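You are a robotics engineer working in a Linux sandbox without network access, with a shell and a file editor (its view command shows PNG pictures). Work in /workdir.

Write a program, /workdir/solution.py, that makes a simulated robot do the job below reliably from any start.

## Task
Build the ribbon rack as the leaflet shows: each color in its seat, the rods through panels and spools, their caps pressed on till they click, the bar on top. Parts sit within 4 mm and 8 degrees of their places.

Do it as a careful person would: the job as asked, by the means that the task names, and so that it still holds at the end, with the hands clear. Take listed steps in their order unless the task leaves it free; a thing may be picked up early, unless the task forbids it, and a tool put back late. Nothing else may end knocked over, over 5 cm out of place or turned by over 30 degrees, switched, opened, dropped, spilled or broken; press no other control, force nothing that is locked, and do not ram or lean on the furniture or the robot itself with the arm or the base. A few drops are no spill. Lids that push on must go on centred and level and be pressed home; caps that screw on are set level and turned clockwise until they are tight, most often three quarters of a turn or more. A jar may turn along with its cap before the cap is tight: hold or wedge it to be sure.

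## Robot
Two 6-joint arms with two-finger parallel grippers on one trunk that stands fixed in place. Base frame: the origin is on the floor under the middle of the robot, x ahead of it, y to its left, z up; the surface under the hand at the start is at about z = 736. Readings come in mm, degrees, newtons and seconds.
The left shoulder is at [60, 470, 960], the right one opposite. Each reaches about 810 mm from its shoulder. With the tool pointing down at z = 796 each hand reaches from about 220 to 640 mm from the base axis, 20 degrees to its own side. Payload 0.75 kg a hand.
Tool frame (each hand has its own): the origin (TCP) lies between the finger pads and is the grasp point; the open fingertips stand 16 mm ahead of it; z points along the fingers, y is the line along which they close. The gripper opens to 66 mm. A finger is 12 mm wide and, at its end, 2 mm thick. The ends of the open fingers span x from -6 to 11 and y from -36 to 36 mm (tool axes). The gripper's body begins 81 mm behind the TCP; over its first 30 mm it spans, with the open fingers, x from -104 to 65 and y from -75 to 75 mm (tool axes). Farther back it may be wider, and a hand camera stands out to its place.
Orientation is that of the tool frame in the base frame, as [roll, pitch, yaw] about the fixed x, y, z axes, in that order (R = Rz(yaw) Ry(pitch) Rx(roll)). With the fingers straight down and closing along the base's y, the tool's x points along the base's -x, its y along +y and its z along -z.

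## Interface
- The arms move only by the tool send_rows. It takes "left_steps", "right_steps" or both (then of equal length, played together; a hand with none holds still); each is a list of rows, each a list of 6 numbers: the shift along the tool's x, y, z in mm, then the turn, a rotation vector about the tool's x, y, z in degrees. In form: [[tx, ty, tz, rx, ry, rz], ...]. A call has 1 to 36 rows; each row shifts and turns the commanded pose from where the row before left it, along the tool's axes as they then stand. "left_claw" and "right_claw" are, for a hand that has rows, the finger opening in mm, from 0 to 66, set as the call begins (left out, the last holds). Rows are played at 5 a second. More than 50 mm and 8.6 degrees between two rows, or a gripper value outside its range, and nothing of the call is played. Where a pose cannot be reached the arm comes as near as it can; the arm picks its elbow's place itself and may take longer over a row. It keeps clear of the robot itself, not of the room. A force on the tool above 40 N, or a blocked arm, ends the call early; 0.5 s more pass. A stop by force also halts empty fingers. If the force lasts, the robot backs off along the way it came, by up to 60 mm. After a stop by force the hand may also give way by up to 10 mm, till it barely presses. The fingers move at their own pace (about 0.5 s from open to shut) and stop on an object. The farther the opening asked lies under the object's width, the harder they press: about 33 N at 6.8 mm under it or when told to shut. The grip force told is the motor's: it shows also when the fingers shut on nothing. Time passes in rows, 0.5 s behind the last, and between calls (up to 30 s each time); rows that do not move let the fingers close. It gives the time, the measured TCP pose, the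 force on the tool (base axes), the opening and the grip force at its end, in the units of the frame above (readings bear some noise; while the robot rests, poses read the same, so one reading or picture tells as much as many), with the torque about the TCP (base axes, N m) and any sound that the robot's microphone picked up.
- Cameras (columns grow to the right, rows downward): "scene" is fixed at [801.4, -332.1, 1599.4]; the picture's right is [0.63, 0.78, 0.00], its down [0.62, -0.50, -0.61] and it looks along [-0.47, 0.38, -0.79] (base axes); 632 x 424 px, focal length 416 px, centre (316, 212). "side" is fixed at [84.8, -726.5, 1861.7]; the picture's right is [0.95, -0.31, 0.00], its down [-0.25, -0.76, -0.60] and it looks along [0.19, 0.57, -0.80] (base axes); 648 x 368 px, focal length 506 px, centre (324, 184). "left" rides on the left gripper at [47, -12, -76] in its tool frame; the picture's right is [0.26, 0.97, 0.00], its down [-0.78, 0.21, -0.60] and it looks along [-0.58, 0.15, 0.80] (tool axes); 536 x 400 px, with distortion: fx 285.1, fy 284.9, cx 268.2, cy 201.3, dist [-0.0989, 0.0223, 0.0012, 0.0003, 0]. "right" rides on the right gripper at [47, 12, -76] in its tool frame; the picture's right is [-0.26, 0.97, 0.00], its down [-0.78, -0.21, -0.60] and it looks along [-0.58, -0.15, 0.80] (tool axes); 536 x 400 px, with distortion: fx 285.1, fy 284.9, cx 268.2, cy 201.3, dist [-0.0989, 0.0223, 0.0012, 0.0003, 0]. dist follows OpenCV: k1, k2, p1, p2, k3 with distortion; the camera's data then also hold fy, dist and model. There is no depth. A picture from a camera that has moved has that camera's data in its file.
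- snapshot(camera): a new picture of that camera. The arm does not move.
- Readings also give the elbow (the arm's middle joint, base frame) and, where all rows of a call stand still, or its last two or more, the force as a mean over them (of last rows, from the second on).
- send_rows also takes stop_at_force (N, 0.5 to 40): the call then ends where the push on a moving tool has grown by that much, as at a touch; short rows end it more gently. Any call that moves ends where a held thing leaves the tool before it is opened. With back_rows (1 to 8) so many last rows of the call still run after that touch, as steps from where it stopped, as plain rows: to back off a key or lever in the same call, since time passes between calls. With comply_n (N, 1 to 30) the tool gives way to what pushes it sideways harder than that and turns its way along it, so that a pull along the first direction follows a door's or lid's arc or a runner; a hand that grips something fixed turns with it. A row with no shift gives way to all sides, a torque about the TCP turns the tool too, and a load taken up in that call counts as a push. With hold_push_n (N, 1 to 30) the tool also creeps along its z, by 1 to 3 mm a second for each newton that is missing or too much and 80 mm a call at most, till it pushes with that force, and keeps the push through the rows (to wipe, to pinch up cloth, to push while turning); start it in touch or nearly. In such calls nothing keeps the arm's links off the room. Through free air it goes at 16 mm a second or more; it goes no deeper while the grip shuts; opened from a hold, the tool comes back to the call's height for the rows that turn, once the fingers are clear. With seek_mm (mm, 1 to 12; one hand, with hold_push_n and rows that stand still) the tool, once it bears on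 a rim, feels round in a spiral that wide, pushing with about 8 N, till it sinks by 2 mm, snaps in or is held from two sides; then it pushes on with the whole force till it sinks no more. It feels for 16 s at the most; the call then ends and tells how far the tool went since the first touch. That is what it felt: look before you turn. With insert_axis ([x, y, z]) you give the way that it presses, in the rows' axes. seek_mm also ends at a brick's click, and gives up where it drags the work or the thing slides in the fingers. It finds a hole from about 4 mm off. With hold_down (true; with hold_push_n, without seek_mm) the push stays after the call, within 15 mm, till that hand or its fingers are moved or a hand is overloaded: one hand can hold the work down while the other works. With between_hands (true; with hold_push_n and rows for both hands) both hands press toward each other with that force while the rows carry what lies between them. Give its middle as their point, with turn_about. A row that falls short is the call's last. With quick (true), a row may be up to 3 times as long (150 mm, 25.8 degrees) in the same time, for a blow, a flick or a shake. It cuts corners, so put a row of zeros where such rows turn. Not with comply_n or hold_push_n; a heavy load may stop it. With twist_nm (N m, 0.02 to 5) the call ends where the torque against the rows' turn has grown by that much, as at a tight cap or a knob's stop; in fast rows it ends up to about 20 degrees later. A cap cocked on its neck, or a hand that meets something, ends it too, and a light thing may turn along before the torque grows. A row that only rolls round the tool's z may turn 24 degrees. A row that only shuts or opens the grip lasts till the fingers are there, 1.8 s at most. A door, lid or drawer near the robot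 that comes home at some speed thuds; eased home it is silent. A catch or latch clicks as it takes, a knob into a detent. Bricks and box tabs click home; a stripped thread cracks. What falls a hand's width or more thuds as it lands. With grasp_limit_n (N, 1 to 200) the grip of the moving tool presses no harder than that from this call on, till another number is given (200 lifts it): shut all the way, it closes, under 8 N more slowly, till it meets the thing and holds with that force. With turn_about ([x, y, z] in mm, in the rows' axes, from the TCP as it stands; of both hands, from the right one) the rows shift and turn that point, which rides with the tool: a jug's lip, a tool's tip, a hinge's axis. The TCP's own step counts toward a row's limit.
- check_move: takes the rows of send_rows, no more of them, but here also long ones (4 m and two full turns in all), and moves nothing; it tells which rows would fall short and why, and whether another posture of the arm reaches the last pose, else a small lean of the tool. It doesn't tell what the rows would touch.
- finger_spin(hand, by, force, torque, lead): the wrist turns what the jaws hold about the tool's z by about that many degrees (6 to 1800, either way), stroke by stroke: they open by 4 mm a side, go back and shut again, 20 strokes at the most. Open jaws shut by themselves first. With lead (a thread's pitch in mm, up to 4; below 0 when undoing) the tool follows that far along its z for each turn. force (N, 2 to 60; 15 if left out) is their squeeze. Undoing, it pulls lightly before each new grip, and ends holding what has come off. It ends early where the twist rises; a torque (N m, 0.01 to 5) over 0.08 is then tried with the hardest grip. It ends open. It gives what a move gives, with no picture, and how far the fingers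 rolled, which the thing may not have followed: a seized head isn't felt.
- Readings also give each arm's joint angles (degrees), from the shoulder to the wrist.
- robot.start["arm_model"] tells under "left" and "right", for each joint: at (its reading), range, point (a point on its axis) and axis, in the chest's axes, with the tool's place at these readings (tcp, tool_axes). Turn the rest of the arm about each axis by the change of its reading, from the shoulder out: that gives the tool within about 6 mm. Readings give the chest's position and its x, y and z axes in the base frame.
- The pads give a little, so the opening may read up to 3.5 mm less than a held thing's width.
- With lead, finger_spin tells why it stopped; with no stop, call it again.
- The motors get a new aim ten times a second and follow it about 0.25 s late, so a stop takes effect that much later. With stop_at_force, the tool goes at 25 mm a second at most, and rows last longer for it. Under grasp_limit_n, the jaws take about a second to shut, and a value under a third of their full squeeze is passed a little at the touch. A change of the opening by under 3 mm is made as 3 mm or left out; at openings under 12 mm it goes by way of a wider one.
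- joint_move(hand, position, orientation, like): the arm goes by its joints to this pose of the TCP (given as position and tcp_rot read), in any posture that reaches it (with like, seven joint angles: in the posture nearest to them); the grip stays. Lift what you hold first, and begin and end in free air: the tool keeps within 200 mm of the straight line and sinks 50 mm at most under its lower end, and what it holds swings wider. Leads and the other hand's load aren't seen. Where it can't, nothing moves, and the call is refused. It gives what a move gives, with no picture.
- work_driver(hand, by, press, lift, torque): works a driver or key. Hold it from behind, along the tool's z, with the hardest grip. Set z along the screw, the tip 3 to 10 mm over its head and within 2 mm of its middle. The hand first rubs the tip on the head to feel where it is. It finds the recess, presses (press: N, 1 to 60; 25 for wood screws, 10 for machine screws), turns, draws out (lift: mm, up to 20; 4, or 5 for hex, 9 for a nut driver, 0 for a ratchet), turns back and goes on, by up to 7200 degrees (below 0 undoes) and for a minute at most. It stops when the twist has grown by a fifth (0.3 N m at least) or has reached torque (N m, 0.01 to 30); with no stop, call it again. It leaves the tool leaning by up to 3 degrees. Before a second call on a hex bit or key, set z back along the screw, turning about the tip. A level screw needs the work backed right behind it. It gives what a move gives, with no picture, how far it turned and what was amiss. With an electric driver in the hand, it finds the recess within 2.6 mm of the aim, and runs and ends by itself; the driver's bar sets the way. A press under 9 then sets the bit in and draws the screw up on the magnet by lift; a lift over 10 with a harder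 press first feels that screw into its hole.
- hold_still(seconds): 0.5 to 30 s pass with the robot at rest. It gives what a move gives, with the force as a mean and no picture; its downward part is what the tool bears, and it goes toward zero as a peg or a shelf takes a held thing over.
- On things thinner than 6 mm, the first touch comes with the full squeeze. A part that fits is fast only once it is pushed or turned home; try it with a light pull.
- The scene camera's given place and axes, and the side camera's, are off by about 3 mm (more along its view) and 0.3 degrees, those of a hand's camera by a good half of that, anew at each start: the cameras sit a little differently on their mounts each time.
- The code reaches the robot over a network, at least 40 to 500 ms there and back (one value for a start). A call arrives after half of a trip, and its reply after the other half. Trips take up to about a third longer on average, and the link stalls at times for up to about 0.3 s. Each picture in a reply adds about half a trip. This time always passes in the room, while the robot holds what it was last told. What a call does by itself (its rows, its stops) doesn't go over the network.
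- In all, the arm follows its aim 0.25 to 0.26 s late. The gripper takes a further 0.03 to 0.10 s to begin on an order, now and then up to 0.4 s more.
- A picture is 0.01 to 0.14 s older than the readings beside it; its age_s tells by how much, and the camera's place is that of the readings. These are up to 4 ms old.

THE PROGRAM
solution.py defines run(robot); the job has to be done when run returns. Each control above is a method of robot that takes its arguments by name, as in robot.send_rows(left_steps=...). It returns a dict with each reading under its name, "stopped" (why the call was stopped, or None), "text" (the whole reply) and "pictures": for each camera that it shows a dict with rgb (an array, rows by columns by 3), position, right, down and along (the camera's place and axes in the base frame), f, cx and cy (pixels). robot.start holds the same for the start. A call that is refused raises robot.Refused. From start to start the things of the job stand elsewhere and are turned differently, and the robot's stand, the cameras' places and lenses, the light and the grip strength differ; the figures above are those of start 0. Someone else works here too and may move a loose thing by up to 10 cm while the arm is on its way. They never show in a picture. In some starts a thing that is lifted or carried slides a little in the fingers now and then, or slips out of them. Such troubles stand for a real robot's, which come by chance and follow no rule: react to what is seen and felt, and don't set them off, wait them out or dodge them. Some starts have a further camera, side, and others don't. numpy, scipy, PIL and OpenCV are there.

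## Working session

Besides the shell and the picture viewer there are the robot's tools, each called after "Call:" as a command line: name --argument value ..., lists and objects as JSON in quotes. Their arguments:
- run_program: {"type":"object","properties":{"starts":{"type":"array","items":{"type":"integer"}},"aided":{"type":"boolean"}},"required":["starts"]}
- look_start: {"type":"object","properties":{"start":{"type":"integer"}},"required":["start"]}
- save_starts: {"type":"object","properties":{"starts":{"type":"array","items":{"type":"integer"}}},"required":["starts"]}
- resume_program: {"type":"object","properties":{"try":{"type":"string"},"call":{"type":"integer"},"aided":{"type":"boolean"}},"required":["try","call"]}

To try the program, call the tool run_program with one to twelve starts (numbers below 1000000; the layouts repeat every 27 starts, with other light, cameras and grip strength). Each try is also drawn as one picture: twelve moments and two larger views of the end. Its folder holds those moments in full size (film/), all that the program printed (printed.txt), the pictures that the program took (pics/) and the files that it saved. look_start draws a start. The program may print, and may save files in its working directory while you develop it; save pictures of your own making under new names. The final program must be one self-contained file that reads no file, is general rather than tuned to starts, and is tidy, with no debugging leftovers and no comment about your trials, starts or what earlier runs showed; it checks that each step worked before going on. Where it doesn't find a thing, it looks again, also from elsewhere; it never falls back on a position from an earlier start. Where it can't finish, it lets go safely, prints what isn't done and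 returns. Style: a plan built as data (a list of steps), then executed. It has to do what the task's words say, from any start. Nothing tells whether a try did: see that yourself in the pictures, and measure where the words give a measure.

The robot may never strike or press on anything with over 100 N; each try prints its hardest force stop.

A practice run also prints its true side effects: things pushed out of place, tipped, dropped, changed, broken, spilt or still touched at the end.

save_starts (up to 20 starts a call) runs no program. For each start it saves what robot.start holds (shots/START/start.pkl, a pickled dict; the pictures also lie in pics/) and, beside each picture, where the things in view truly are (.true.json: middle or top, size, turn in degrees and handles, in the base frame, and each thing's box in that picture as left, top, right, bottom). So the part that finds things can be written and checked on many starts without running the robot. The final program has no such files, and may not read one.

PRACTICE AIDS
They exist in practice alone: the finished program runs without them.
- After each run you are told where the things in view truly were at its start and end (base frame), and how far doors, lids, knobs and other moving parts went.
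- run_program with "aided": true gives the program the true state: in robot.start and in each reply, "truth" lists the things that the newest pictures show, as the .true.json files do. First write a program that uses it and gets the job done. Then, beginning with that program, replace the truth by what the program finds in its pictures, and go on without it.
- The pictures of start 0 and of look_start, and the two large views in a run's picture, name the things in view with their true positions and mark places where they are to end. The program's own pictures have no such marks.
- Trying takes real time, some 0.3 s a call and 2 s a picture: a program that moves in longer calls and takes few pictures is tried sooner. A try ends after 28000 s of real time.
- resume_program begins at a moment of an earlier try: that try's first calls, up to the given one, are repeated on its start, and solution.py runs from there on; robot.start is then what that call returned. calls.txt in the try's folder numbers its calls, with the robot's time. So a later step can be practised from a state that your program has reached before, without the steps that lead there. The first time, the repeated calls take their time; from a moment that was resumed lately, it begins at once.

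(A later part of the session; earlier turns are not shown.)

Call:
run_program --starts '[21,22,30,31,32,33,34,35,36,37,38,42]' --aided true

```text
start 21: the program ran to its end; ended at 286 s after 143 calls; force stops 0; side effects: rack brown is still touched; picture: runs/028_start21/film.png
truly, at the start (base frame, mm): oak rack base middle [509.0, 64.0, 759.0], turned -81.0 degrees; red ribbon spool middle [293.0, 72.0, 772.0], turned -171.0 degrees; orange ribbon spool middle [413.0, -178.0, 772.0], turned -173.0 degrees; yellow ribbon spool middle [277.0, 175.0, 772.0], turned -171.0 degrees; green ribbon spool middle [400.0, -74.0, 772.0], turned -173.0 degrees; blue ribbon spool middle [426.0, -281.0, 772.0], turned -173.0 degrees; purple ribbon spool middle [301.0, 21.0, 772.0], turned -171.0 degrees; pink ribbon spool middle [420.0, -229.0, 772.0], turned -173.0 degrees; teal ribbon spool middle [269.0, 226.0, 772.0], turned -171.0 degrees; brown ribbon spool middle [406.0, -126.0, 772.0], turned -173.0 degrees; black ribbon spool middle [285.0, 123.0, 772.0], turned -171.0 degrees; white end panel middle [538.0, -107.0, 795.0], turned -60.0 degrees; white end panel middle [564.0, -151.0, 795.0], turned -60.0 degrees; wooden rod middle [501.0, 366.0, 763.0], turned -175.0 degrees; wooden rod middle [553.0, 371.0, 763.0], turned -175.0 degrees; oak tie bar middle [386.0, 274.0, 752.0], turned -117.0 degrees
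truly, at the end (base frame, mm): oak rack base middle [509.0, 64.0, 759.0], turned -81.0 degrees; red ribbon spool middle [294.0, 72.0, 773.0], turned 9.0 degrees; orange ribbon spool middle [413.0, -177.0, 773.0], turned -173.0 degrees; yellow ribbon spool middle [278.0, 174.0, 773.0], turned 9.0 degrees; green ribbon spool middle [400.0, -74.0, 773.0], turned -173.0 degrees; blue ribbon spool middle [427.0, -281.0, 773.0], turned -173.0 degrees; purple ribbon spool middle [536.0, 122.0, 785.0], turned -171.0 degrees; pink ribbon spool middle [541.0, 96.0, 784.0], turned 9.0 degrees; teal ribbon spool middle [545.0, 70.0, 784.0], turned 7.0 degrees; brown ribbon spool middle [298.0, 437.0, 1050.0], turned 1.0 degrees; black ribbon spool middle [286.0, 123.0, 773.0], turned 9.0 degrees; white end panel middle [538.0, -107.0, 795.0], turned -60.0 degrees; white end panel middle [564.0, -151.0, 795.0], turned -60.0 degrees; wooden rod middle [501.0, 366.0, 763.0], turned -175.0 degrees; wooden rod middle [553.0, 371.0, 763.0], turned -175.0 degrees; oak tie bar middle [386.0, 274.0, 752.0], turned -117.0 degrees
Trouble with the brown spool: something holds the left hand up
Trouble with the brown spool: the brown spool has slid in the fingers
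Trouble with the brown spool: the brown spool is out of reach
Trouble with the brown spool: the brown spool is out of reach
Trouble with the brown spool: the brown spool is out of reach
Trouble with the brown spool: the brown spool is out of reach
Trouble with the brown spool: the brown spool is out of reach
Trouble with the brown spool: the brown spool is out of reach
step 4 <run_path>.Trouble: the brown spool is not in its place after 8 attempts

start 22: the program ran to its end; ended at 895 s after 533 calls; force stops 0; side effects: none; picture: runs/028_start22/film.png
truly, at the start (base frame, mm): oak rack base middle [438.0, 82.0, 763.0], turned -82.0 degrees; red ribbon spool middle [281.0, 126.0, 776.0], turned 177.0 degrees; orange ribbon spool middle [328.0, -194.0, 776.0], turned -172.0 degrees; yellow ribbon spool middle [286.0, 229.0, 776.0], turned 177.0 degrees; green ribbon spool middle [313.0, -91.0, 776.0], turned -172.0 degrees; blue ribbon spool middle [342.0, -297.0, 776.0], turned -172.0 degrees; purple ribbon spool middle [278.0, 74.0, 776.0], turned 177.0 degrees; pink ribbon spool middle [335.0, -245.0, 776.0], turned -172.0 degrees; teal ribbon spool middle [288.0, 281.0, 776.0], turned 177.0 degrees; brown ribbon spool middle [320.0, -142.0, 776.0], turned -172.0 degrees; black ribbon spool middle [283.0, 178.0, 776.0], turned 177.0 degrees; white end panel middle [449.0, -105.0, 800.0], turned -67.0 degrees; white end panel middle [469.0, -151.0, 800.0], turned -67.0 degrees; wooden rod middle [406.0, 360.0, 767.0], turned 152.0 degrees; wooden rod middle [452.0, 336.0, 767.0], turned 152.0 degrees; oak tie bar middle [613.0, 110.0, 756.0], turned 89.0 degrees
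truly, at the end (base frame, mm): oak rack base middle [439.0, 82.0, 763.0], turned -82.0 degrees; red ribbon spool middle [396.0, 129.0, 788.0], turned -172.0 degrees; orange ribbon spool middle [399.0, 104.0, 788.0], turned 8.0 degrees; yellow ribbon spool middle [404.0, 78.0, 788.0], turned 8.0 degrees; green ribbon spool middle [407.0, 52.0, 789.0], turned 7.0 degrees; blue ribbon spool middle [410.0, 26.0, 789.0], turned 8.0 degrees; purple ribbon spool middle [468.0, 139.0, 789.0], turned 8.0 degrees; pink ribbon spool middle [472.0, 113.0, 788.0], turned 8.0 degrees; teal ribbon spool middle [475.0, 88.0, 789.0], turned 8.0 degrees; brown ribbon spool middle [479.0, 61.0, 789.0], turned -172.0 degrees; black ribbon spool middle [482.0, 35.0, 788.0], turned 8.0 degrees; white end panel middle [429.0, 157.0, 800.0], turned -82.0 degrees; white end panel middle [449.0, 7.0, 800.0], turned -82.0 degrees; wooden rod middle [403.0, 81.0, 788.0], turned -173.0 degrees; wooden rod middle [475.0, 90.0, 788.0], turned -173.0 degrees; oak tie bar middle [439.0, 81.0, 836.0], turned 98.0 degrees

start 30: the program ran to its end; ended at 645 s after 335 calls; force stops 0; side effects: none; picture: runs/028_start30/film.png
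truly, at the start (base frame, mm): oak rack base middle [407.0, 242.0, 764.0], turned -81.0 degrees; red ribbon spool middle [282.0, 131.0, 777.0], turned -169.0 degrees; orange ribbon spool middle [352.0, -153.0, 777.0], turned 176.0 degrees; yellow ribbon spool middle [262.0, 233.0, 777.0], turned -169.0 degrees; green ribbon spool middle [359.0, -49.0, 777.0], turned 176.0 degrees; blue ribbon spool middle [345.0, -257.0, 777.0], turned 176.0 degrees; purple ribbon spool middle [292.0, 80.0, 777.0], turned -169.0 degrees; pink ribbon spool middle [349.0, -205.0, 777.0], turned 176.0 degrees; teal ribbon spool middle [252.0, 284.0, 777.0], turned -169.0 degrees; brown ribbon spool middle [356.0, -101.0, 777.0], turned 176.0 degrees; black ribbon spool middle [272.0, 182.0, 777.0], turned -169.0 degrees; white end panel middle [559.0, -135.0, 801.0], turned -107.0 degrees; white end panel middle [545.0, -183.0, 801.0], turned -107.0 degrees; wooden rod middle [514.0, 274.0, 768.0], turned -176.0 degrees; wooden rod middle [566.0, 277.0, 768.0], turned -176.0 degrees; oak tie bar middle [524.0, 34.0, 757.0], turned -85.0 degrees
truly, at the end (base frame, mm): oak rack base middle [407.0, 242.0, 764.0], turned -81.0 degrees; red ribbon spool middle [364.0, 288.0, 790.0], turned 9.0 degrees; orange ribbon spool middle [367.0, 262.0, 789.0], turned -171.0 degrees; yellow ribbon spool middle [372.0, 236.0, 790.0], turned 9.0 degrees; green ribbon spool middle [375.0, 210.0, 790.0], turned -171.0 degrees; blue ribbon spool middle [379.0, 184.0, 790.0], turned 9.0 degrees; purple ribbon spool middle [435.0, 299.0, 790.0], turned 9.0 degrees; pink ribbon spool middle [439.0, 273.0, 790.0], turned 9.0 degrees; teal ribbon spool middle [442.0, 247.0, 790.0], turned 9.0 degrees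; brown ribbon spool middle [446.0, 221.0, 790.0], turned 9.0 degrees; black ribbon spool middle [451.0, 196.0, 789.0], turned -171.0 degrees; white end panel middle [559.0, -135.0, 801.0], turned -107.0 degrees; white end panel middle [545.0, -183.0, 801.0], turned -107.0 degrees; wooden rod middle [514.0, 274.0, 768.0], turned -176.0 degrees; wooden rod middle [566.0, 277.0, 768.0], turned -176.0 degrees; oak tie bar middle [524.0, 34.0, 757.0], turned -85.0 degrees
Trouble with the first panel: the first panel is out of reach
Trouble with the first panel: the first panel is out of reach
Trouble with the first panel: the first panel is out of reach
Trouble with the first panel: the first panel is out of reach
Trouble with the first panel: the first panel is out of reach
Trouble with the first panel: the first panel is out of reach
Trouble with the first panel: the first panel is out of reach
Trouble with the first panel: the first panel is out of reach
step 11 <run_path>.Trouble: the first panel is not in its place after 8 attempts

start 31: the program ran to its end; ended at 1037 s after 496 calls; force stops 0; side effects: none; picture: runs/028_start31/film.png
truly, at the start (base frame, mm): oak rack base middle [459.0, 25.0, 751.0], turned 117.0 degrees; red ribbon spool middle [289.0, 170.0, 764.0], turned -175.0 degrees; orange ribbon spool middle [339.0, -244.0, 764.0], turned -168.0 degrees; yellow ribbon spool middle [280.0, 274.0, 764.0], turned -175.0 degrees; green ribbon spool middle [318.0, -143.0, 764.0], turned -168.0 degrees; blue ribbon spool middle [361.0, -346.0, 764.0], turned -168.0 degrees; purple ribbon spool middle [293.0, 118.0, 764.0], turned -175.0 degrees; pink ribbon spool middle [350.0, -295.0, 764.0], turned -168.0 degrees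; teal ribbon spool middle [276.0, 325.0, 764.0], turned -175.0 degrees; brown ribbon spool middle [328.0, -194.0, 764.0], turned -168.0 degrees; black ribbon spool middle [284.0, 222.0, 764.0], turned -175.0 degrees; white end panel middle [543.0, -212.0, 787.0], turned -112.0 degrees; white end panel middle [524.0, -258.0, 787.0], turned -112.0 degrees; wooden rod middle [426.0, 287.0, 755.0], turned -171.0 degrees; wooden rod middle [477.0, 295.0, 755.0], turned -171.0 degrees; oak tie bar middle [593.0, 72.0, 744.0], turned -80.0 degrees
truly, at the end (base frame, mm): oak rack base middle [459.0, 25.0, 751.0], turned 117.0 degrees; red ribbon spool middle [404.0, 56.0, 776.0], turned -153.0 degrees; orange ribbon spool middle [415.0, 32.0, 776.0], turned 27.0 degrees; yellow ribbon spool middle [427.0, 9.0, 777.0], turned 27.0 degrees; green ribbon spool middle [439.0, -14.0, 776.0], turned 27.0 degrees; blue ribbon spool middle [449.0, -38.0, 776.0], turned 27.0 degrees; purple ribbon spool middle [468.0, 88.0, 776.0], turned 27.0 degrees; pink ribbon spool middle [480.0, 65.0, 776.0], turned 27.0 degrees; teal ribbon spool middle [491.0, 41.0, 777.0], turned -153.0 degrees; brown ribbon spool middle [503.0, 17.0, 776.0], turned 27.0 degrees; black ribbon spool middle [514.0, -6.0, 776.0], turned 27.0 degrees; white end panel middle [426.0, 92.0, 787.0], turned -63.0 degrees; white end panel middle [492.0, -43.0, 787.0], turned -63.0 degrees; wooden rod middle [426.0, 12.0, 775.0], turned -154.0 degrees; wooden rod middle [490.0, 44.0, 775.0], turned -154.0 degrees; oak tie bar middle [458.0, 24.0, 824.0], turned -64.0 degrees

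start 32: the program ran to its end; ended at 978 s after 485 calls; force stops 0; side effects: none; picture: runs/028_start32/film.png
truly, at the start (base frame, mm): oak rack base middle [462.0, 98.0, 760.0], turned -76.0 degrees; red ribbon spool middle [318.0, 116.0, 773.0], turned -170.0 degrees; orange ribbon spool middle [335.0, -140.0, 773.0], turned -169.0 degrees; yellow ribbon spool middle [300.0, 219.0, 773.0], turned -170.0 degrees; green ribbon spool middle [315.0, -38.0, 773.0], turned -169.0 degrees; blue ribbon spool middle [355.0, -242.0, 773.0], turned -169.0 degrees; purple ribbon spool middle [328.0, 65.0, 773.0], turned -170.0 degrees; pink ribbon spool middle [345.0, -191.0, 773.0], turned -169.0 degrees; teal ribbon spool middle [291.0, 270.0, 773.0], turned -170.0 degrees; brown ribbon spool middle [325.0, -89.0, 773.0], turned -169.0 degrees; black ribbon spool middle [309.0, 167.0, 773.0], turned -170.0 degrees; white end panel middle [491.0, -119.0, 796.0], turned -59.0 degrees; white end panel middle [517.0, -163.0, 796.0], turned -59.0 degrees; wooden rod middle [522.0, 369.0, 764.0], turned -163.0 degrees; wooden rod middle [572.0, 384.0, 764.0], turned -163.0 degrees; oak tie bar middle [589.0, 151.0, 753.0], turned -79.0 degrees
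truly, at the end (base frame, mm): oak rack base middle [462.0, 99.0, 760.0], turned -76.0 degrees; red ribbon spool middle [415.0, 141.0, 785.0], turned -166.0 degrees; orange ribbon spool middle [421.0, 115.0, 785.0], turned -166.0 degrees; yellow ribbon spool middle [427.0, 90.0, 785.0], turned -167.0 degrees; green ribbon spool middle [434.0, 65.0, 785.0], turned 14.0 degrees; blue ribbon spool middle [439.0, 39.0, 785.0], turned 14.0 degrees; purple ribbon spool middle [485.0, 159.0, 785.0], turned 14.0 degrees; pink ribbon spool middle [492.0, 133.0, 785.0], turned 14.0 degrees; teal ribbon spool middle [498.0, 107.0, 785.0], turned 14.0 degrees; brown ribbon spool middle [503.0, 82.0, 785.0], turned -166.0 degrees; black ribbon spool middle [509.0, 56.0, 785.0], turned 14.0 degrees; white end panel middle [444.0, 171.0, 796.0], turned -76.0 degrees; white end panel middle [480.0, 26.0, 796.0], turned -76.0 degrees; wooden rod middle [427.0, 93.0, 784.0], turned -166.0 degrees; wooden rod middle [496.0, 111.0, 784.0], turned -167.0 degrees; oak tie bar middle [462.0, 99.0, 833.0], turned -76.0 degrees

start 33: the program ran to its end; ended at 998 s after 509 calls; force stops 0; side effects: none; picture: runs/028_start33/film.png
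truly, at the start (base frame, mm): oak rack base middle [468.0, 133.0, 748.0], turned -72.0 degrees; red ribbon spool middle [407.0, 344.0, 761.0], turned -180.0 degrees; orange ribbon spool middle [345.0, -43.0, 761.0], turned -170.0 degrees; yellow ribbon spool middle [407.0, 448.0, 761.0], turned -180.0 degrees; green ribbon spool middle [327.0, 59.0, 761.0], turned -170.0 degrees; blue ribbon spool middle [363.0, -146.0, 761.0], turned -170.0 degrees; purple ribbon spool middle [407.0, 292.0, 761.0], turned -180.0 degrees; pink ribbon spool middle [354.0, -94.0, 761.0], turned -170.0 degrees; teal ribbon spool middle [406.0, 500.0, 761.0], turned -180.0 degrees; brown ribbon spool middle [336.0, 8.0, 761.0], turned -170.0 degrees; black ribbon spool middle [407.0, 396.0, 761.0], turned -180.0 degrees; white end panel middle [565.0, -44.0, 784.0], turned -78.0 degrees; white end panel middle [576.0, -93.0, 784.0], turned -78.0 degrees; wooden rod middle [494.0, 402.0, 752.0], turned -165.0 degrees; wooden rod middle [544.0, 415.0, 752.0], turned -165.0 degrees; oak tie bar middle [596.0, 215.0, 741.0], turned -82.0 degrees
truly, at the end (base frame, mm): oak rack base middle [469.0, 133.0, 748.0], turned -72.0 degrees; red ribbon spool middle [418.0, 171.0, 773.0], turned -162.0 degrees; orange ribbon spool middle [427.0, 147.0, 773.0], turned -162.0 degrees; yellow ribbon spool middle [434.0, 122.0, 773.0], turned -161.0 degrees; green ribbon spool middle [443.0, 97.0, 773.0], turned 18.0 degrees; blue ribbon spool middle [451.0, 72.0, 773.0], turned 17.0 degrees; purple ribbon spool middle [486.0, 193.0, 773.0], turned -162.0 degrees; pink ribbon spool middle [494.0, 168.0, 773.0], turned -162.0 degrees; teal ribbon spool middle [504.0, 144.0, 773.0], turned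 18.0 degrees; brown ribbon spool middle [511.0, 119.0, 773.0], turned 18.0 degrees; black ribbon spool middle [519.0, 94.0, 773.0], turned 18.0 degrees; white end panel middle [446.0, 205.0, 784.0], turned 108.0 degrees; white end panel middle [492.0, 61.0, 784.0], turned -72.0 degrees; wooden rod middle [434.0, 125.0, 772.0], turned -163.0 degrees; wooden rod middle [501.0, 147.0, 772.0], turned -162.0 degrees; oak tie bar middle [476.0, 109.0, 803.0], turned -72.0 degrees

start 34: the program ran to its end; ended at 865 s after 475 calls; force stops 0; side effects: none; picture: runs/028_start34/film.png
truly, at the start (base frame, mm): oak rack base middle [439.0, 207.0, 764.0], turned -86.0 degrees; red ribbon spool middle [318.0, 385.0, 777.0], turned -165.0 degrees; orange ribbon spool middle [330.0, -52.0, 777.0], turned -165.0 degrees; yellow ribbon spool middle [292.0, 486.0, 777.0], turned -165.0 degrees; green ribbon spool middle [303.0, 48.0, 777.0], turned -165.0 degrees; blue ribbon spool middle [356.0, -153.0, 777.0], turned -165.0 degrees; purple ribbon spool middle [331.0, 335.0, 777.0], turned -165.0 degrees; pink ribbon spool middle [343.0, -103.0, 777.0], turned -165.0 degrees; teal ribbon spool middle [278.0, 536.0, 777.0], turned -165.0 degrees; brown ribbon spool middle [316.0, -2.0, 777.0], turned -165.0 degrees; black ribbon spool middle [305.0, 436.0, 777.0], turned -165.0 degrees; white end panel middle [499.0, -4.0, 800.0], turned -87.0 degrees; white end panel middle [502.0, -54.0, 800.0], turned -87.0 degrees; wooden rod middle [494.0, 465.0, 768.0], turned -162.0 degrees; wooden rod middle [543.0, 481.0, 768.0], turned -162.0 degrees; oak tie bar middle [619.0, 178.0, 757.0], turned -67.0 degrees
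truly, at the end (base frame, mm): oak rack base middle [439.0, 207.0, 764.0], turned -86.0 degrees; red ribbon spool middle [398.0, 256.0, 789.0], turned 4.0 degrees; orange ribbon spool middle [402.0, 230.0, 789.0], turned -176.0 degrees; yellow ribbon spool middle [402.0, 204.0, 789.0], turned 4.0 degrees; green ribbon spool middle [405.0, 177.0, 790.0], turned -176.0 degrees; blue ribbon spool middle [408.0, 151.0, 789.0], turned 4.0 degrees; purple ribbon spool middle [470.0, 262.0, 789.0], turned -176.0 degrees; pink ribbon spool middle [472.0, 235.0, 789.0], turned -176.0 degrees; teal ribbon spool middle [475.0, 210.0, 789.0], turned -176.0 degrees; brown ribbon spool middle [477.0, 184.0, 789.0], turned 4.0 degrees; black ribbon spool middle [478.0, 158.0, 789.0], turned 4.0 degrees; white end panel middle [433.0, 281.0, 800.0], turned 94.0 degrees; white end panel middle [444.0, 131.0, 800.0], turned -86.0 degrees; wooden rod middle [403.0, 207.0, 788.0], turned -176.0 degrees; wooden rod middle [474.0, 213.0, 788.0], turned -176.0 degrees; oak tie bar middle [439.0, 206.0, 837.0], turned -86.0 degrees

start 35: the program ran to its end; ended at 1298 s after 608 calls; force stops 0; side effects: rack rail is still touched; picture: runs/028_start35/film.png
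truly, at the start (base frame, mm): oak rack base middle [427.0, 153.0, 749.0], turned -80.0 degrees; red ribbon spool middle [284.0, 170.0, 762.0], turned -180.0 degrees; orange ribbon spool middle [308.0, -207.0, 762.0], turned -170.0 degrees; yellow ribbon spool middle [283.0, 274.0, 762.0], turned -180.0 degrees; green ribbon spool middle [291.0, -104.0, 762.0], turned -170.0 degrees; blue ribbon spool middle [325.0, -309.0, 762.0], turned -170.0 degrees; purple ribbon spool middle [284.0, 118.0, 762.0], turned -180.0 degrees; pink ribbon spool middle [317.0, -258.0, 762.0], turned -170.0 degrees; teal ribbon spool middle [283.0, 326.0, 762.0], turned -180.0 degrees; brown ribbon spool middle [300.0, -155.0, 762.0], turned -170.0 degrees; black ribbon spool middle [283.0, 222.0, 762.0], turned -180.0 degrees; white end panel middle [452.0, -77.0, 785.0], turned -80.0 degrees; white end panel middle [461.0, -126.0, 785.0], turned -80.0 degrees; wooden rod middle [517.0, 337.0, 753.0], turned -174.0 degrees; wooden rod middle [568.0, 342.0, 753.0], turned -174.0 degrees; oak tie bar middle [590.0, -48.0, 742.0], turned 97.0 degrees
truly, at the end (base frame, mm): oak rack base middle [428.0, 153.0, 749.0], turned -81.0 degrees; red ribbon spool middle [383.0, 199.0, 774.0], turned 9.0 degrees; orange ribbon spool middle [389.0, 173.0, 774.0], turned 9.0 degrees; yellow ribbon spool middle [392.0, 147.0, 774.0], turned -171.0 degrees; green ribbon spool middle [396.0, 122.0, 774.0], turned -171.0 degrees; blue ribbon spool middle [401.0, 96.0, 774.0], turned 9.0 degrees; purple ribbon spool middle [455.0, 210.0, 774.0], turned -171.0 degrees; pink ribbon spool middle [459.0, 184.0, 774.0], turned -171.0 degrees; teal ribbon spool middle [464.0, 159.0, 774.0], turned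 8.0 degrees; brown ribbon spool middle [468.0, 133.0, 774.0], turned 9.0 degrees; black ribbon spool middle [472.0, 107.0, 774.0], turned 9.0 degrees; white end panel middle [416.0, 227.0, 785.0], turned -81.0 degrees; white end panel middle [440.0, 79.0, 785.0], turned -81.0 degrees; wooden rod middle [392.0, 150.0, 773.0], turned -172.0 degrees; wooden rod middle [464.0, 162.0, 773.0], turned -171.0 degrees; oak tie bar middle [313.0, -440.0, 1039.0], turned 1.0 degrees
Trouble with the bar: the bar does not go in
Trouble with the bar: the bar is out of reach
Trouble with the bar: the bar is out of reach
Trouble with the bar: the bar is out of reach
Trouble with the bar: the bar is out of reach
Trouble with the bar: the bar is out of reach
Trouble with the bar: the bar is out of reach
Trouble with the bar: the bar is out of reach
step 17 <run_path>.Trouble: the bar is not in its place after 8 attempts

start 36: the program ran to its end; ended at 1205 s after 630 calls; force stops 0; side effects: none; picture: runs/028_start36/film.png
truly, at the start (base frame, mm): oak rack base middle [464.0, 89.0, 750.0], turned -80.0 degrees; red ribbon spool middle [285.0, 232.0, 763.0], turned -176.0 degrees; orange ribbon spool middle [386.0, -180.0, 763.0], turned -168.0 degrees; yellow ribbon spool middle [277.0, 336.0, 763.0], turned -176.0 degrees; green ribbon spool middle [365.0, -79.0, 763.0], turned -168.0 degrees; blue ribbon spool middle [407.0, -282.0, 763.0], turned -168.0 degrees; purple ribbon spool middle [289.0, 180.0, 763.0], turned -176.0 degrees; pink ribbon spool middle [396.0, -231.0, 763.0], turned -168.0 degrees; teal ribbon spool middle [273.0, 388.0, 763.0], turned -176.0 degrees; brown ribbon spool middle [375.0, -130.0, 763.0], turned -168.0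 degrees; black ribbon spool middle [281.0, 284.0, 763.0], turned -176.0 degrees; white end panel middle [503.0, -165.0, 787.0], turned -47.0 degrees; white end panel middle [537.0, -201.0, 787.0], turned -47.0 degrees; wooden rod middle [458.0, 354.0, 754.0], turned 152.0 degrees; wooden rod middle [504.0, 329.0, 754.0], turned 152.0 degrees; oak tie bar middle [613.0, 45.0, 743.0], turned 94.0 degrees
truly, at the end (base frame, mm): oak rack base middle [464.0, 89.0, 750.0], turned -80.0 degrees; red ribbon spool middle [420.0, 135.0, 776.0], turned 10.0 degrees; orange ribbon spool middle [425.0, 110.0, 776.0], turned 10.0 degrees; yellow ribbon spool middle [428.0, 83.0, 775.0], turned 10.0 degrees; green ribbon spool middle [434.0, 58.0, 775.0], turned -170.0 degrees; blue ribbon spool middle [437.0, 31.0, 776.0], turned 10.0 degrees; purple ribbon spool middle [492.0, 147.0, 775.0], turned 10.0 degrees; pink ribbon spool middle [495.0, 121.0, 776.0], turned 10.0 degrees; teal ribbon spool middle [500.0, 96.0, 775.0], turned 10.0 degrees; brown ribbon spool middle [505.0, 70.0, 776.0], turned 10.0 degrees; black ribbon spool middle [508.0, 44.0, 776.0], turned 10.0 degrees; white end panel middle [452.0, 163.0, 787.0], turned -80.0 degrees; white end panel middle [478.0, 15.0, 787.0], turned -81.0 degrees; wooden rod middle [500.0, 99.0, 775.0], turned -171.0 degrees; wooden rod middle [430.0, 87.0, 775.0], turned -170.0 degrees; oak tie bar middle [465.0, 89.0, 823.0], turned 100.0 degrees

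start 37: the program ran to its end; ended at 932 s after 476 calls; force stops 0; side effects: none; picture: runs/028_start37/film.png
truly, at the start (base frame, mm): oak rack base middle [448.0, 37.0, 754.0], turned -85.0 degrees; red ribbon spool middle [324.0, 85.0, 767.0], turned -172.0 degrees; orange ribbon spool middle [378.0, -220.0, 767.0], turned -166.0 degrees; yellow ribbon spool middle [311.0, 188.0, 767.0], turned -172.0 degrees; green ribbon spool middle [353.0, -119.0, 767.0], turned -166.0 degrees; blue ribbon spool middle [403.0, -321.0, 767.0], turned -166.0 degrees; purple ribbon spool middle [331.0, 33.0, 767.0], turned -172.0 degrees; pink ribbon spool middle [390.0, -271.0, 767.0], turned -166.0 degrees; teal ribbon spool middle [304.0, 240.0, 767.0], turned -172.0 degrees; brown ribbon spool middle [365.0, -170.0, 767.0], turned -166.0 degrees; black ribbon spool middle [318.0, 136.0, 767.0], turned -172.0 degrees; white end panel middle [524.0, -220.0, 790.0], turned -80.0 degrees; white end panel middle [533.0, -269.0, 790.0], turned -80.0 degrees; wooden rod middle [473.0, 269.0, 758.0], turned -156.0 degrees; wooden rod middle [521.0, 289.0, 758.0], turned -156.0 degrees; oak tie bar middle [637.0, 30.0, 747.0], turned 93.0 degrees
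truly, at the end (base frame, mm): oak rack base middle [448.0, 36.0, 754.0], turned -85.0 degrees; red ribbon spool middle [408.0, 86.0, 780.0], turned -176.0 degrees; orange ribbon spool middle [409.0, 59.0, 779.0], turned 5.0 degrees; yellow ribbon spool middle [411.0, 34.0, 780.0], turned -176.0 degrees; green ribbon spool middle [413.0, 7.0, 780.0], turned -176.0 degrees; blue ribbon spool middle [417.0, -19.0, 779.0], turned 5.0 degrees; purple ribbon spool middle [480.0, 92.0, 779.0], turned 5.0 degrees; pink ribbon spool middle [482.0, 66.0, 779.0], turned 5.0 degrees; teal ribbon spool middle [483.0, 39.0, 779.0], turned 5.0 degrees; brown ribbon spool middle [485.0, 13.0, 779.0], turned 5.0 degrees; black ribbon spool middle [487.0, -13.0, 780.0], turned 5.0 degrees; white end panel middle [442.0, 111.0, 790.0], turned -85.0 degrees; white end panel middle [454.0, -39.0, 790.0], turned -86.0 degrees; wooden rod middle [484.0, 43.0, 778.0], turned -176.0 degrees; oak tie bar middle [448.0, 36.0, 827.0], turned 94.0 degrees; teal rod cap middle [419.0, -58.0, 778.0], turned 4.0 degrees

start 38: the program ran to its end; ended at 960 s after 530 calls; force stops 0; side effects: none; picture: runs/028_start38/film.png
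truly, at the start (base frame, mm): oak rack base middle [506.0, 61.0, 750.0], turned -83.0 degrees; red ribbon spool middle [340.0, 262.0, 763.0], turned -160.0 degrees; orange ribbon spool middle [366.0, -141.0, 763.0], turned -177.0 degrees; yellow ribbon spool middle [305.0, 360.0, 763.0], turned -160.0 degrees; green ribbon spool middle [360.0, -37.0, 763.0], turned -177.0 degrees; blue ribbon spool middle [371.0, -245.0, 763.0], turned -177.0 degrees; purple ribbon spool middle [358.0, 213.0, 763.0], turned -160.0 degrees; pink ribbon spool middle [368.0, -193.0, 763.0], turned -177.0 degrees; teal ribbon spool middle [287.0, 409.0, 763.0], turned -160.0 degrees; brown ribbon spool middle [363.0, -89.0, 763.0], turned -177.0 degrees; black ribbon spool middle [323.0, 311.0, 763.0], turned -160.0 degrees; white end panel middle [497.0, -121.0, 786.0], turned -65.0 degrees; white end panel middle [518.0, -167.0, 786.0], turned -65.0 degrees; wooden rod middle [509.0, 300.0, 754.0], turned -153.0 degrees; wooden rod middle [555.0, 323.0, 754.0], turned -153.0 degrees; oak tie bar middle [651.0, 129.0, 743.0], turned -70.0 degrees
truly, at the end (base frame, mm): oak rack base middle [506.0, 60.0, 750.0], turned -83.0 degrees; red ribbon spool middle [465.0, 107.0, 775.0], turned 7.0 degrees; orange ribbon spool middle [467.0, 81.0, 775.0], turned -173.0 degrees; yellow ribbon spool middle [470.0, 56.0, 775.0], turned 8.0 degrees; green ribbon spool middle [475.0, 29.0, 775.0], turned 7.0 degrees; blue ribbon spool middle [478.0, 3.0, 775.0], turned 7.0 degrees; purple ribbon spool middle [535.0, 117.0, 776.0], turned -173.0 degrees; pink ribbon spool middle [538.0, 90.0, 775.0], turned 7.0 degrees; teal ribbon spool middle [542.0, 65.0, 776.0], turned 7.0 degrees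; brown ribbon spool middle [546.0, 38.0, 776.0], turned 7.0 degrees; black ribbon spool middle [549.0, 13.0, 776.0], turned 7.0 degrees; white end panel middle [497.0, 135.0, 786.0], turned -83.0 degrees; white end panel middle [515.0, -15.0, 786.0], turned -83.0 degrees; wooden rod middle [471.0, 59.0, 775.0], turned -173.0 degrees; wooden rod middle [541.0, 68.0, 775.0], turned -173.0 degrees; oak tie bar middle [506.0, 60.0, 823.0], turned -83.0 degrees

start 42: the program ran to its end; ended at 930 s after 499 calls; force stops 0; side effects: none; picture: runs/028_start42/film.png
truly, at the start (base frame, mm): oak rack base middle [451.0, 133.0, 763.0], turned -90.0 degrees; red ribbon spool middle [252.0, 243.0, 776.0], turned -169.0 degrees; orange ribbon spool middle [319.0, -36.0, 776.0], turned -173.0 degrees; yellow ribbon spool middle [233.0, 345.0, 776.0], turned -169.0 degrees; green ribbon spool middle [307.0, 68.0, 776.0], turned -173.0 degrees; blue ribbon spool middle [331.0, -139.0, 776.0], turned -173.0 degrees; purple ribbon spool middle [262.0, 192.0, 776.0], turned -169.0 degrees; pink ribbon spool middle [325.0, -87.0, 776.0], turned -173.0 degrees; teal ribbon spool middle [223.0, 396.0, 776.0], turned -169.0 degrees; brown ribbon spool middle [313.0, 16.0, 776.0], turned -173.0 degrees; black ribbon spool middle [243.0, 294.0, 776.0], turned -169.0 degrees; white end panel middle [516.0, -54.0, 799.0], turned -84.0 degrees; white end panel middle [521.0, -103.0, 799.0], turned -84.0 degrees; wooden rod middle [418.0, 381.0, 767.0], turned -163.0 degrees; wooden rod middle [468.0, 396.0, 767.0], turned -163.0 degrees; oak tie bar middle [344.0, 406.0, 756.0], turned 102.0 degrees
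truly, at the end (base frame, mm): oak rack base middle [451.0, 133.0, 763.0], turned -90.0 degrees; red ribbon spool middle [414.0, 186.0, 789.0], turned 0.0 degrees; orange ribbon spool middle [416.0, 159.0, 788.0], turned -180.0 degrees; yellow ribbon spool middle [416.0, 133.0, 789.0], turned 0.0 degrees; green ribbon spool middle [415.0, 107.0, 789.0], turned -180.0 degrees; blue ribbon spool middle [415.0, 81.0, 789.0], turned 0.0 degrees; purple ribbon spool middle [487.0, 186.0, 788.0], turned 0.0 degrees; pink ribbon spool middle [486.0, 159.0, 788.0], turned -180.0 degrees; teal ribbon spool middle [486.0, 133.0, 789.0], turned 0.0 degrees; brown ribbon spool middle [488.0, 107.0, 789.0], turned 0.0 degrees; black ribbon spool middle [488.0, 81.0, 788.0], turned -180.0 degrees; white end panel middle [451.0, 208.0, 799.0], turned -90.0 degrees; white end panel middle [451.0, 57.0, 799.0], turned -90.0 degrees; wooden rod middle [416.0, 136.0, 788.0], turned 180.0 degrees; wooden rod middle [488.0, 137.0, 788.0], turned -180.0 degrees; oak tie bar middle [452.0, 133.0, 836.0], turned 90.0 degrees
```

```bash
cd /workdir; ls runs | tail -15; wc -l dev/src/*.py; cat dev/src/82_choose.py
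```

```text
027_start25
027_start26
027_start4
028_start21
028_start22
028_start30
028_start31
028_start32
028_start33
028_start34
028_start35
028_start36
028_start37
028_start38
028_start42
    90 dev/src/00_head.py
    75 dev/src/10_solids.py
   132 dev/src/20_kit.py
   183 dev/src/30_picture.py
    55 dev/src/40_kin.py
   173 dev/src/50_world.py
   250 dev/src/60_sight.py
    84 dev/src/70_drive.py
    86 dev/src/72_reach.py
    85 dev/src/75_body.py
   195 dev/src/80_moves.py
   139 dev/src/82_choose.py
   317 dev/src/85_build.py
    45 dev/src/90_plan.py
  1909 total
# ---------------------------------------------------------------------------------------------------
# Choosing hands and grips

# A part's pose in a holder, the direction from which it goes in there, over what length it is guided, at which
# distances from home its way in is checked, which hands may bring it, and a cost for resting there loosely.
Seat = collections.namedtuple("Seat", "pose way entry stages holder hands risk", defaults=[(-0.5,), "base", HANDS, 0])
# The tool's pose on the part before the fingers shut (aim) and after (grip), and the part's pose in the holder.
Transfer = collections.namedtuple("Transfer", "cost hand aim grip seat goal")
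MOST_LEAN, STOPOVER_COST, LET_GO = 72 * DEG, 2.5, 10.0
AWKWARD, HANDY_SPOT = 12.0, (410, 110)
BETWEEN_ROWS = [Seat(shift(x, 0, PLATE_TOP + TENON_LENGTH) @ turn(Z, 90 * DEG), Z, 45, (12, -1), risk=1.5)
                for x in (-25, 0, 25)]


class Chooser(Mover):
    """Finds out which hand can bring a part to its seat, and with which grip."""

    setbacks = 0  # in the step at hand; after one, other grips and stopovers get a chance

    def way_of(self, seat):
        return self.world.pose(seat.holder)[:3, :3] @ seat.way

    def hold_costs(self, hand, name, tools, way_out, opening):
        """For each tool pose on a part: the cost of being there, and of leaving with the part or without it."""
        lean = np.arccos(np.clip(-tools[..., 2, 2], -1, 1))
        costs, upright = np.full(lean.shape, np.inf), lean < MOST_LEAN
        if upright.any():
            tools = tools[upright]
            passed = np.array([tools, tools @ shift(z=-25), tools @ shift(z=-HOVER), shift(*way_out) @ tools])
            strains = strain(hand, passed)
            effort = (lean[upright] / (60 * DEG)) ** 2 + strains[0] + 0.4 * strains.max(0)
            shut = HANDLING[kind_of(name)].width - 3
            for poses, gap in zip([tools, *passed], (shut, opening, opening, WIDE_OPEN, shut)):
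                fair = np.flatnonzero(np.isfinite(effort))
                room = self.room(hand, poses[fair], hand_balls(gap), (name, other(hand)))
                effort[fair] += np.where(room > 0.5, (np.maximum(0, 4.5 - room) / 3) ** 2, np.inf)
            costs[upright] = effort
        return costs

    def taking_costs(self, hand, name):
        """Tool poses on a part that lead to each of its grips (one column a grip), and what they cost."""
        handling = HANDLING[kind_of(name)]
        turns = (ROLLS[:, None] @ ENDS).reshape(-1, 4, 4) if name == "bar" else handling.symmetries
        aims = turns[:, None] @ handling.grips
        return aims, self.hold_costs(hand, name, self.world.pose(name) @ aims, LIFT * Z, handling.opening)

    def putting_costs(self, hand, name, seat, grips, opening=None):
        """The cost of putting a part into a seat, for each of its symmetries and each of those grips."""
        handling = HANDLING[kind_of(name)]
        tools = self.world.pose(seat.holder) @ seat.pose @ handling.symmetries[:, None] @ grips
        way_out = self.way_of(seat) * (seat.entry + STAND_OFF)
        return (self.hold_costs(hand, name, tools, way_out, opening or handling.width + LET_GO)
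                + (0 if hand in seat.hands else np.inf))

    def is_free(self, name, place, margin):
        """Whether a thing would stay so far from all others in that place, its holder apart."""
        world, balls = self.world, part_balls(SHAPES[name], place.pose)
        others = [(SHAPES[thing], world.pose(thing)) for thing in world.things() if thing not in (name, place.holder)]
        return clearance(world.pose(place.holder)[None], balls, others, 0)[0] > margin

    def table_places(self, name, spots, headings, risk=0):
        """Places on the bare table where a thing fits."""
        for spot, angle in itertools.product(np.reshape(spots, (-1, 2)), headings):
            pose = shift(*spot) @ turn(Z, angle * DEG) @ RESTING[kind_of(name)][0]
            place = Seat(pose, Z, 20, (-1,), "table", risk=risk)
            if np.sum(self.bareness[spots_under(name, pose)] < 0) < 4 and self.is_free(name, place, 6):
                yield place

    def stopovers(self, name):
        """Free places where a part can wait to be taken anew."""
        kind = kind_of(name)
        places = [seat for part, seat in SEATS.items() if kind_of(part) == kind and part != name and seat.way[2]]
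        places += [Seat(pose, Z, TENON_LENGTH, holder=holder) for holder, parts in PACKING.items()
                   for part, pose in parts.items() if kind_of(part) == kind]
        if kind == "panel":
            places += BETWEEN_ROWS
        if kind in ("cap", "bar", "base"):
            places += self.table_places(name, grid((300, -120), (520, 150), 52), (-135, -90, -45), risk=3)
        return [place for place in places if self.world.lineage(place.holder) and self.is_free(name, place, 1)]

    def choose(self, name, seat):
        """The best transfer of a part to a seat; or to a stopover, if no one grip serves well at both ends."""
        handling, holder = HANDLING[kind_of(name)], self.world.parent[name]
        whims = functools.partial(np.random.default_rng(self.setbacks).uniform, 0, min(self.setbacks, 3) / 2)
        if holder in HANDS:
            grips, grip_costs = self.world.pose(holder, name)[None], 0
            here = {holder: (grips[None], np.zeros((1, 1)))}
        else:
            grips, grip_costs = handling.grips, handling.grip_costs + whims(len(handling.grips))
            here = {hand: self.taking_costs(hand, name) for hand in HANDS}

        def transfer(hand, place, onward=0):
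            (aims, taking), putting = here[hand], self.putting_costs(hand, name, place, grips)
            costs = taking.min(0) + putting.min(0) + grip_costs + onward
            best = costs.argmin()
            return Transfer(costs[best], hand, aims[taking[:, best].argmin(), best], grips[best], place,
                            place.pose @ handling.symmetries[putting[:, best].argmin()])

        def by_grip(place, opening=None):
            return np.array([self.putting_costs(hand, name, place, handling.grips, opening).min(0) for hand in HANDS])

        choices, finish = [transfer(hand, seat) for hand in here], by_grip(seat)
        if min(choice.cost for choice in choices) > np.min(finish + handling.grip_costs) + STOPOVER_COST:
            places = self.stopovers(name)
            there = np.reshape([by_grip(place, handling.opening) for place in places], (-1, *finish.shape))
            tolls = STOPOVER_COST + whims(len(places)) + [place.risk for place in places]
            for _ in range(3):
                onward = np.min(there + handling.grip_costs + finish, (1, 2)) + tolls
                finish = np.minimum(finish, np.min(there + onward[:, None, None], 0, initial=np.inf))
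            choices += [transfer(hand, place, cost) for place, cost in zip(places, onward) if np.isfinite(cost)
                        for hand in here if np.isfinite(here[hand][1].min())]
        return min(choices, key=lambda choice: choice.cost)

    def imagined(self):
        """A copy to try things out on."""
        trial = copy.copy(self)
        trial.world = self.world.copy()
        return trial

    def awkwardness(self, pose):
        """How hard it would be to put in the rods and the caps with the base in that pose on the table."""
        trial, cost = self.imagined(), 0
        trial.world.put("base", "table", pose, SEATED)
        for name, seat in SEATS.items():
            trial.world.put(name, "base", seat.pose, SEATED)
            if len(seat.hands) == 1 and np.isfinite(cost):
                handling = HANDLING[kind_of(name)]
                cost += np.min(trial.putting_costs(*seat.hands, name, seat, handling.grips) + handling.grip_costs)
        return cost

    def handy_place(self):
        """The free place for the base that is the easiest to bring it to and to work at, after its cost."""
        spots = sorted(grid((340, -150), (530, 290), 8).reshape(-1, 2),
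                       key=lambda spot: np.linalg.norm((spot - HANDY_SPOT) / (2, 3)))
        places = [(self.awkwardness(place.pose) + self.choose("base", place).cost, place)
                  for place in itertools.islice(self.table_places("base", spots, (-98, -110, -86)), 70)]
        return min(places, key=lambda place: place[0], default=(np.inf, None))
```

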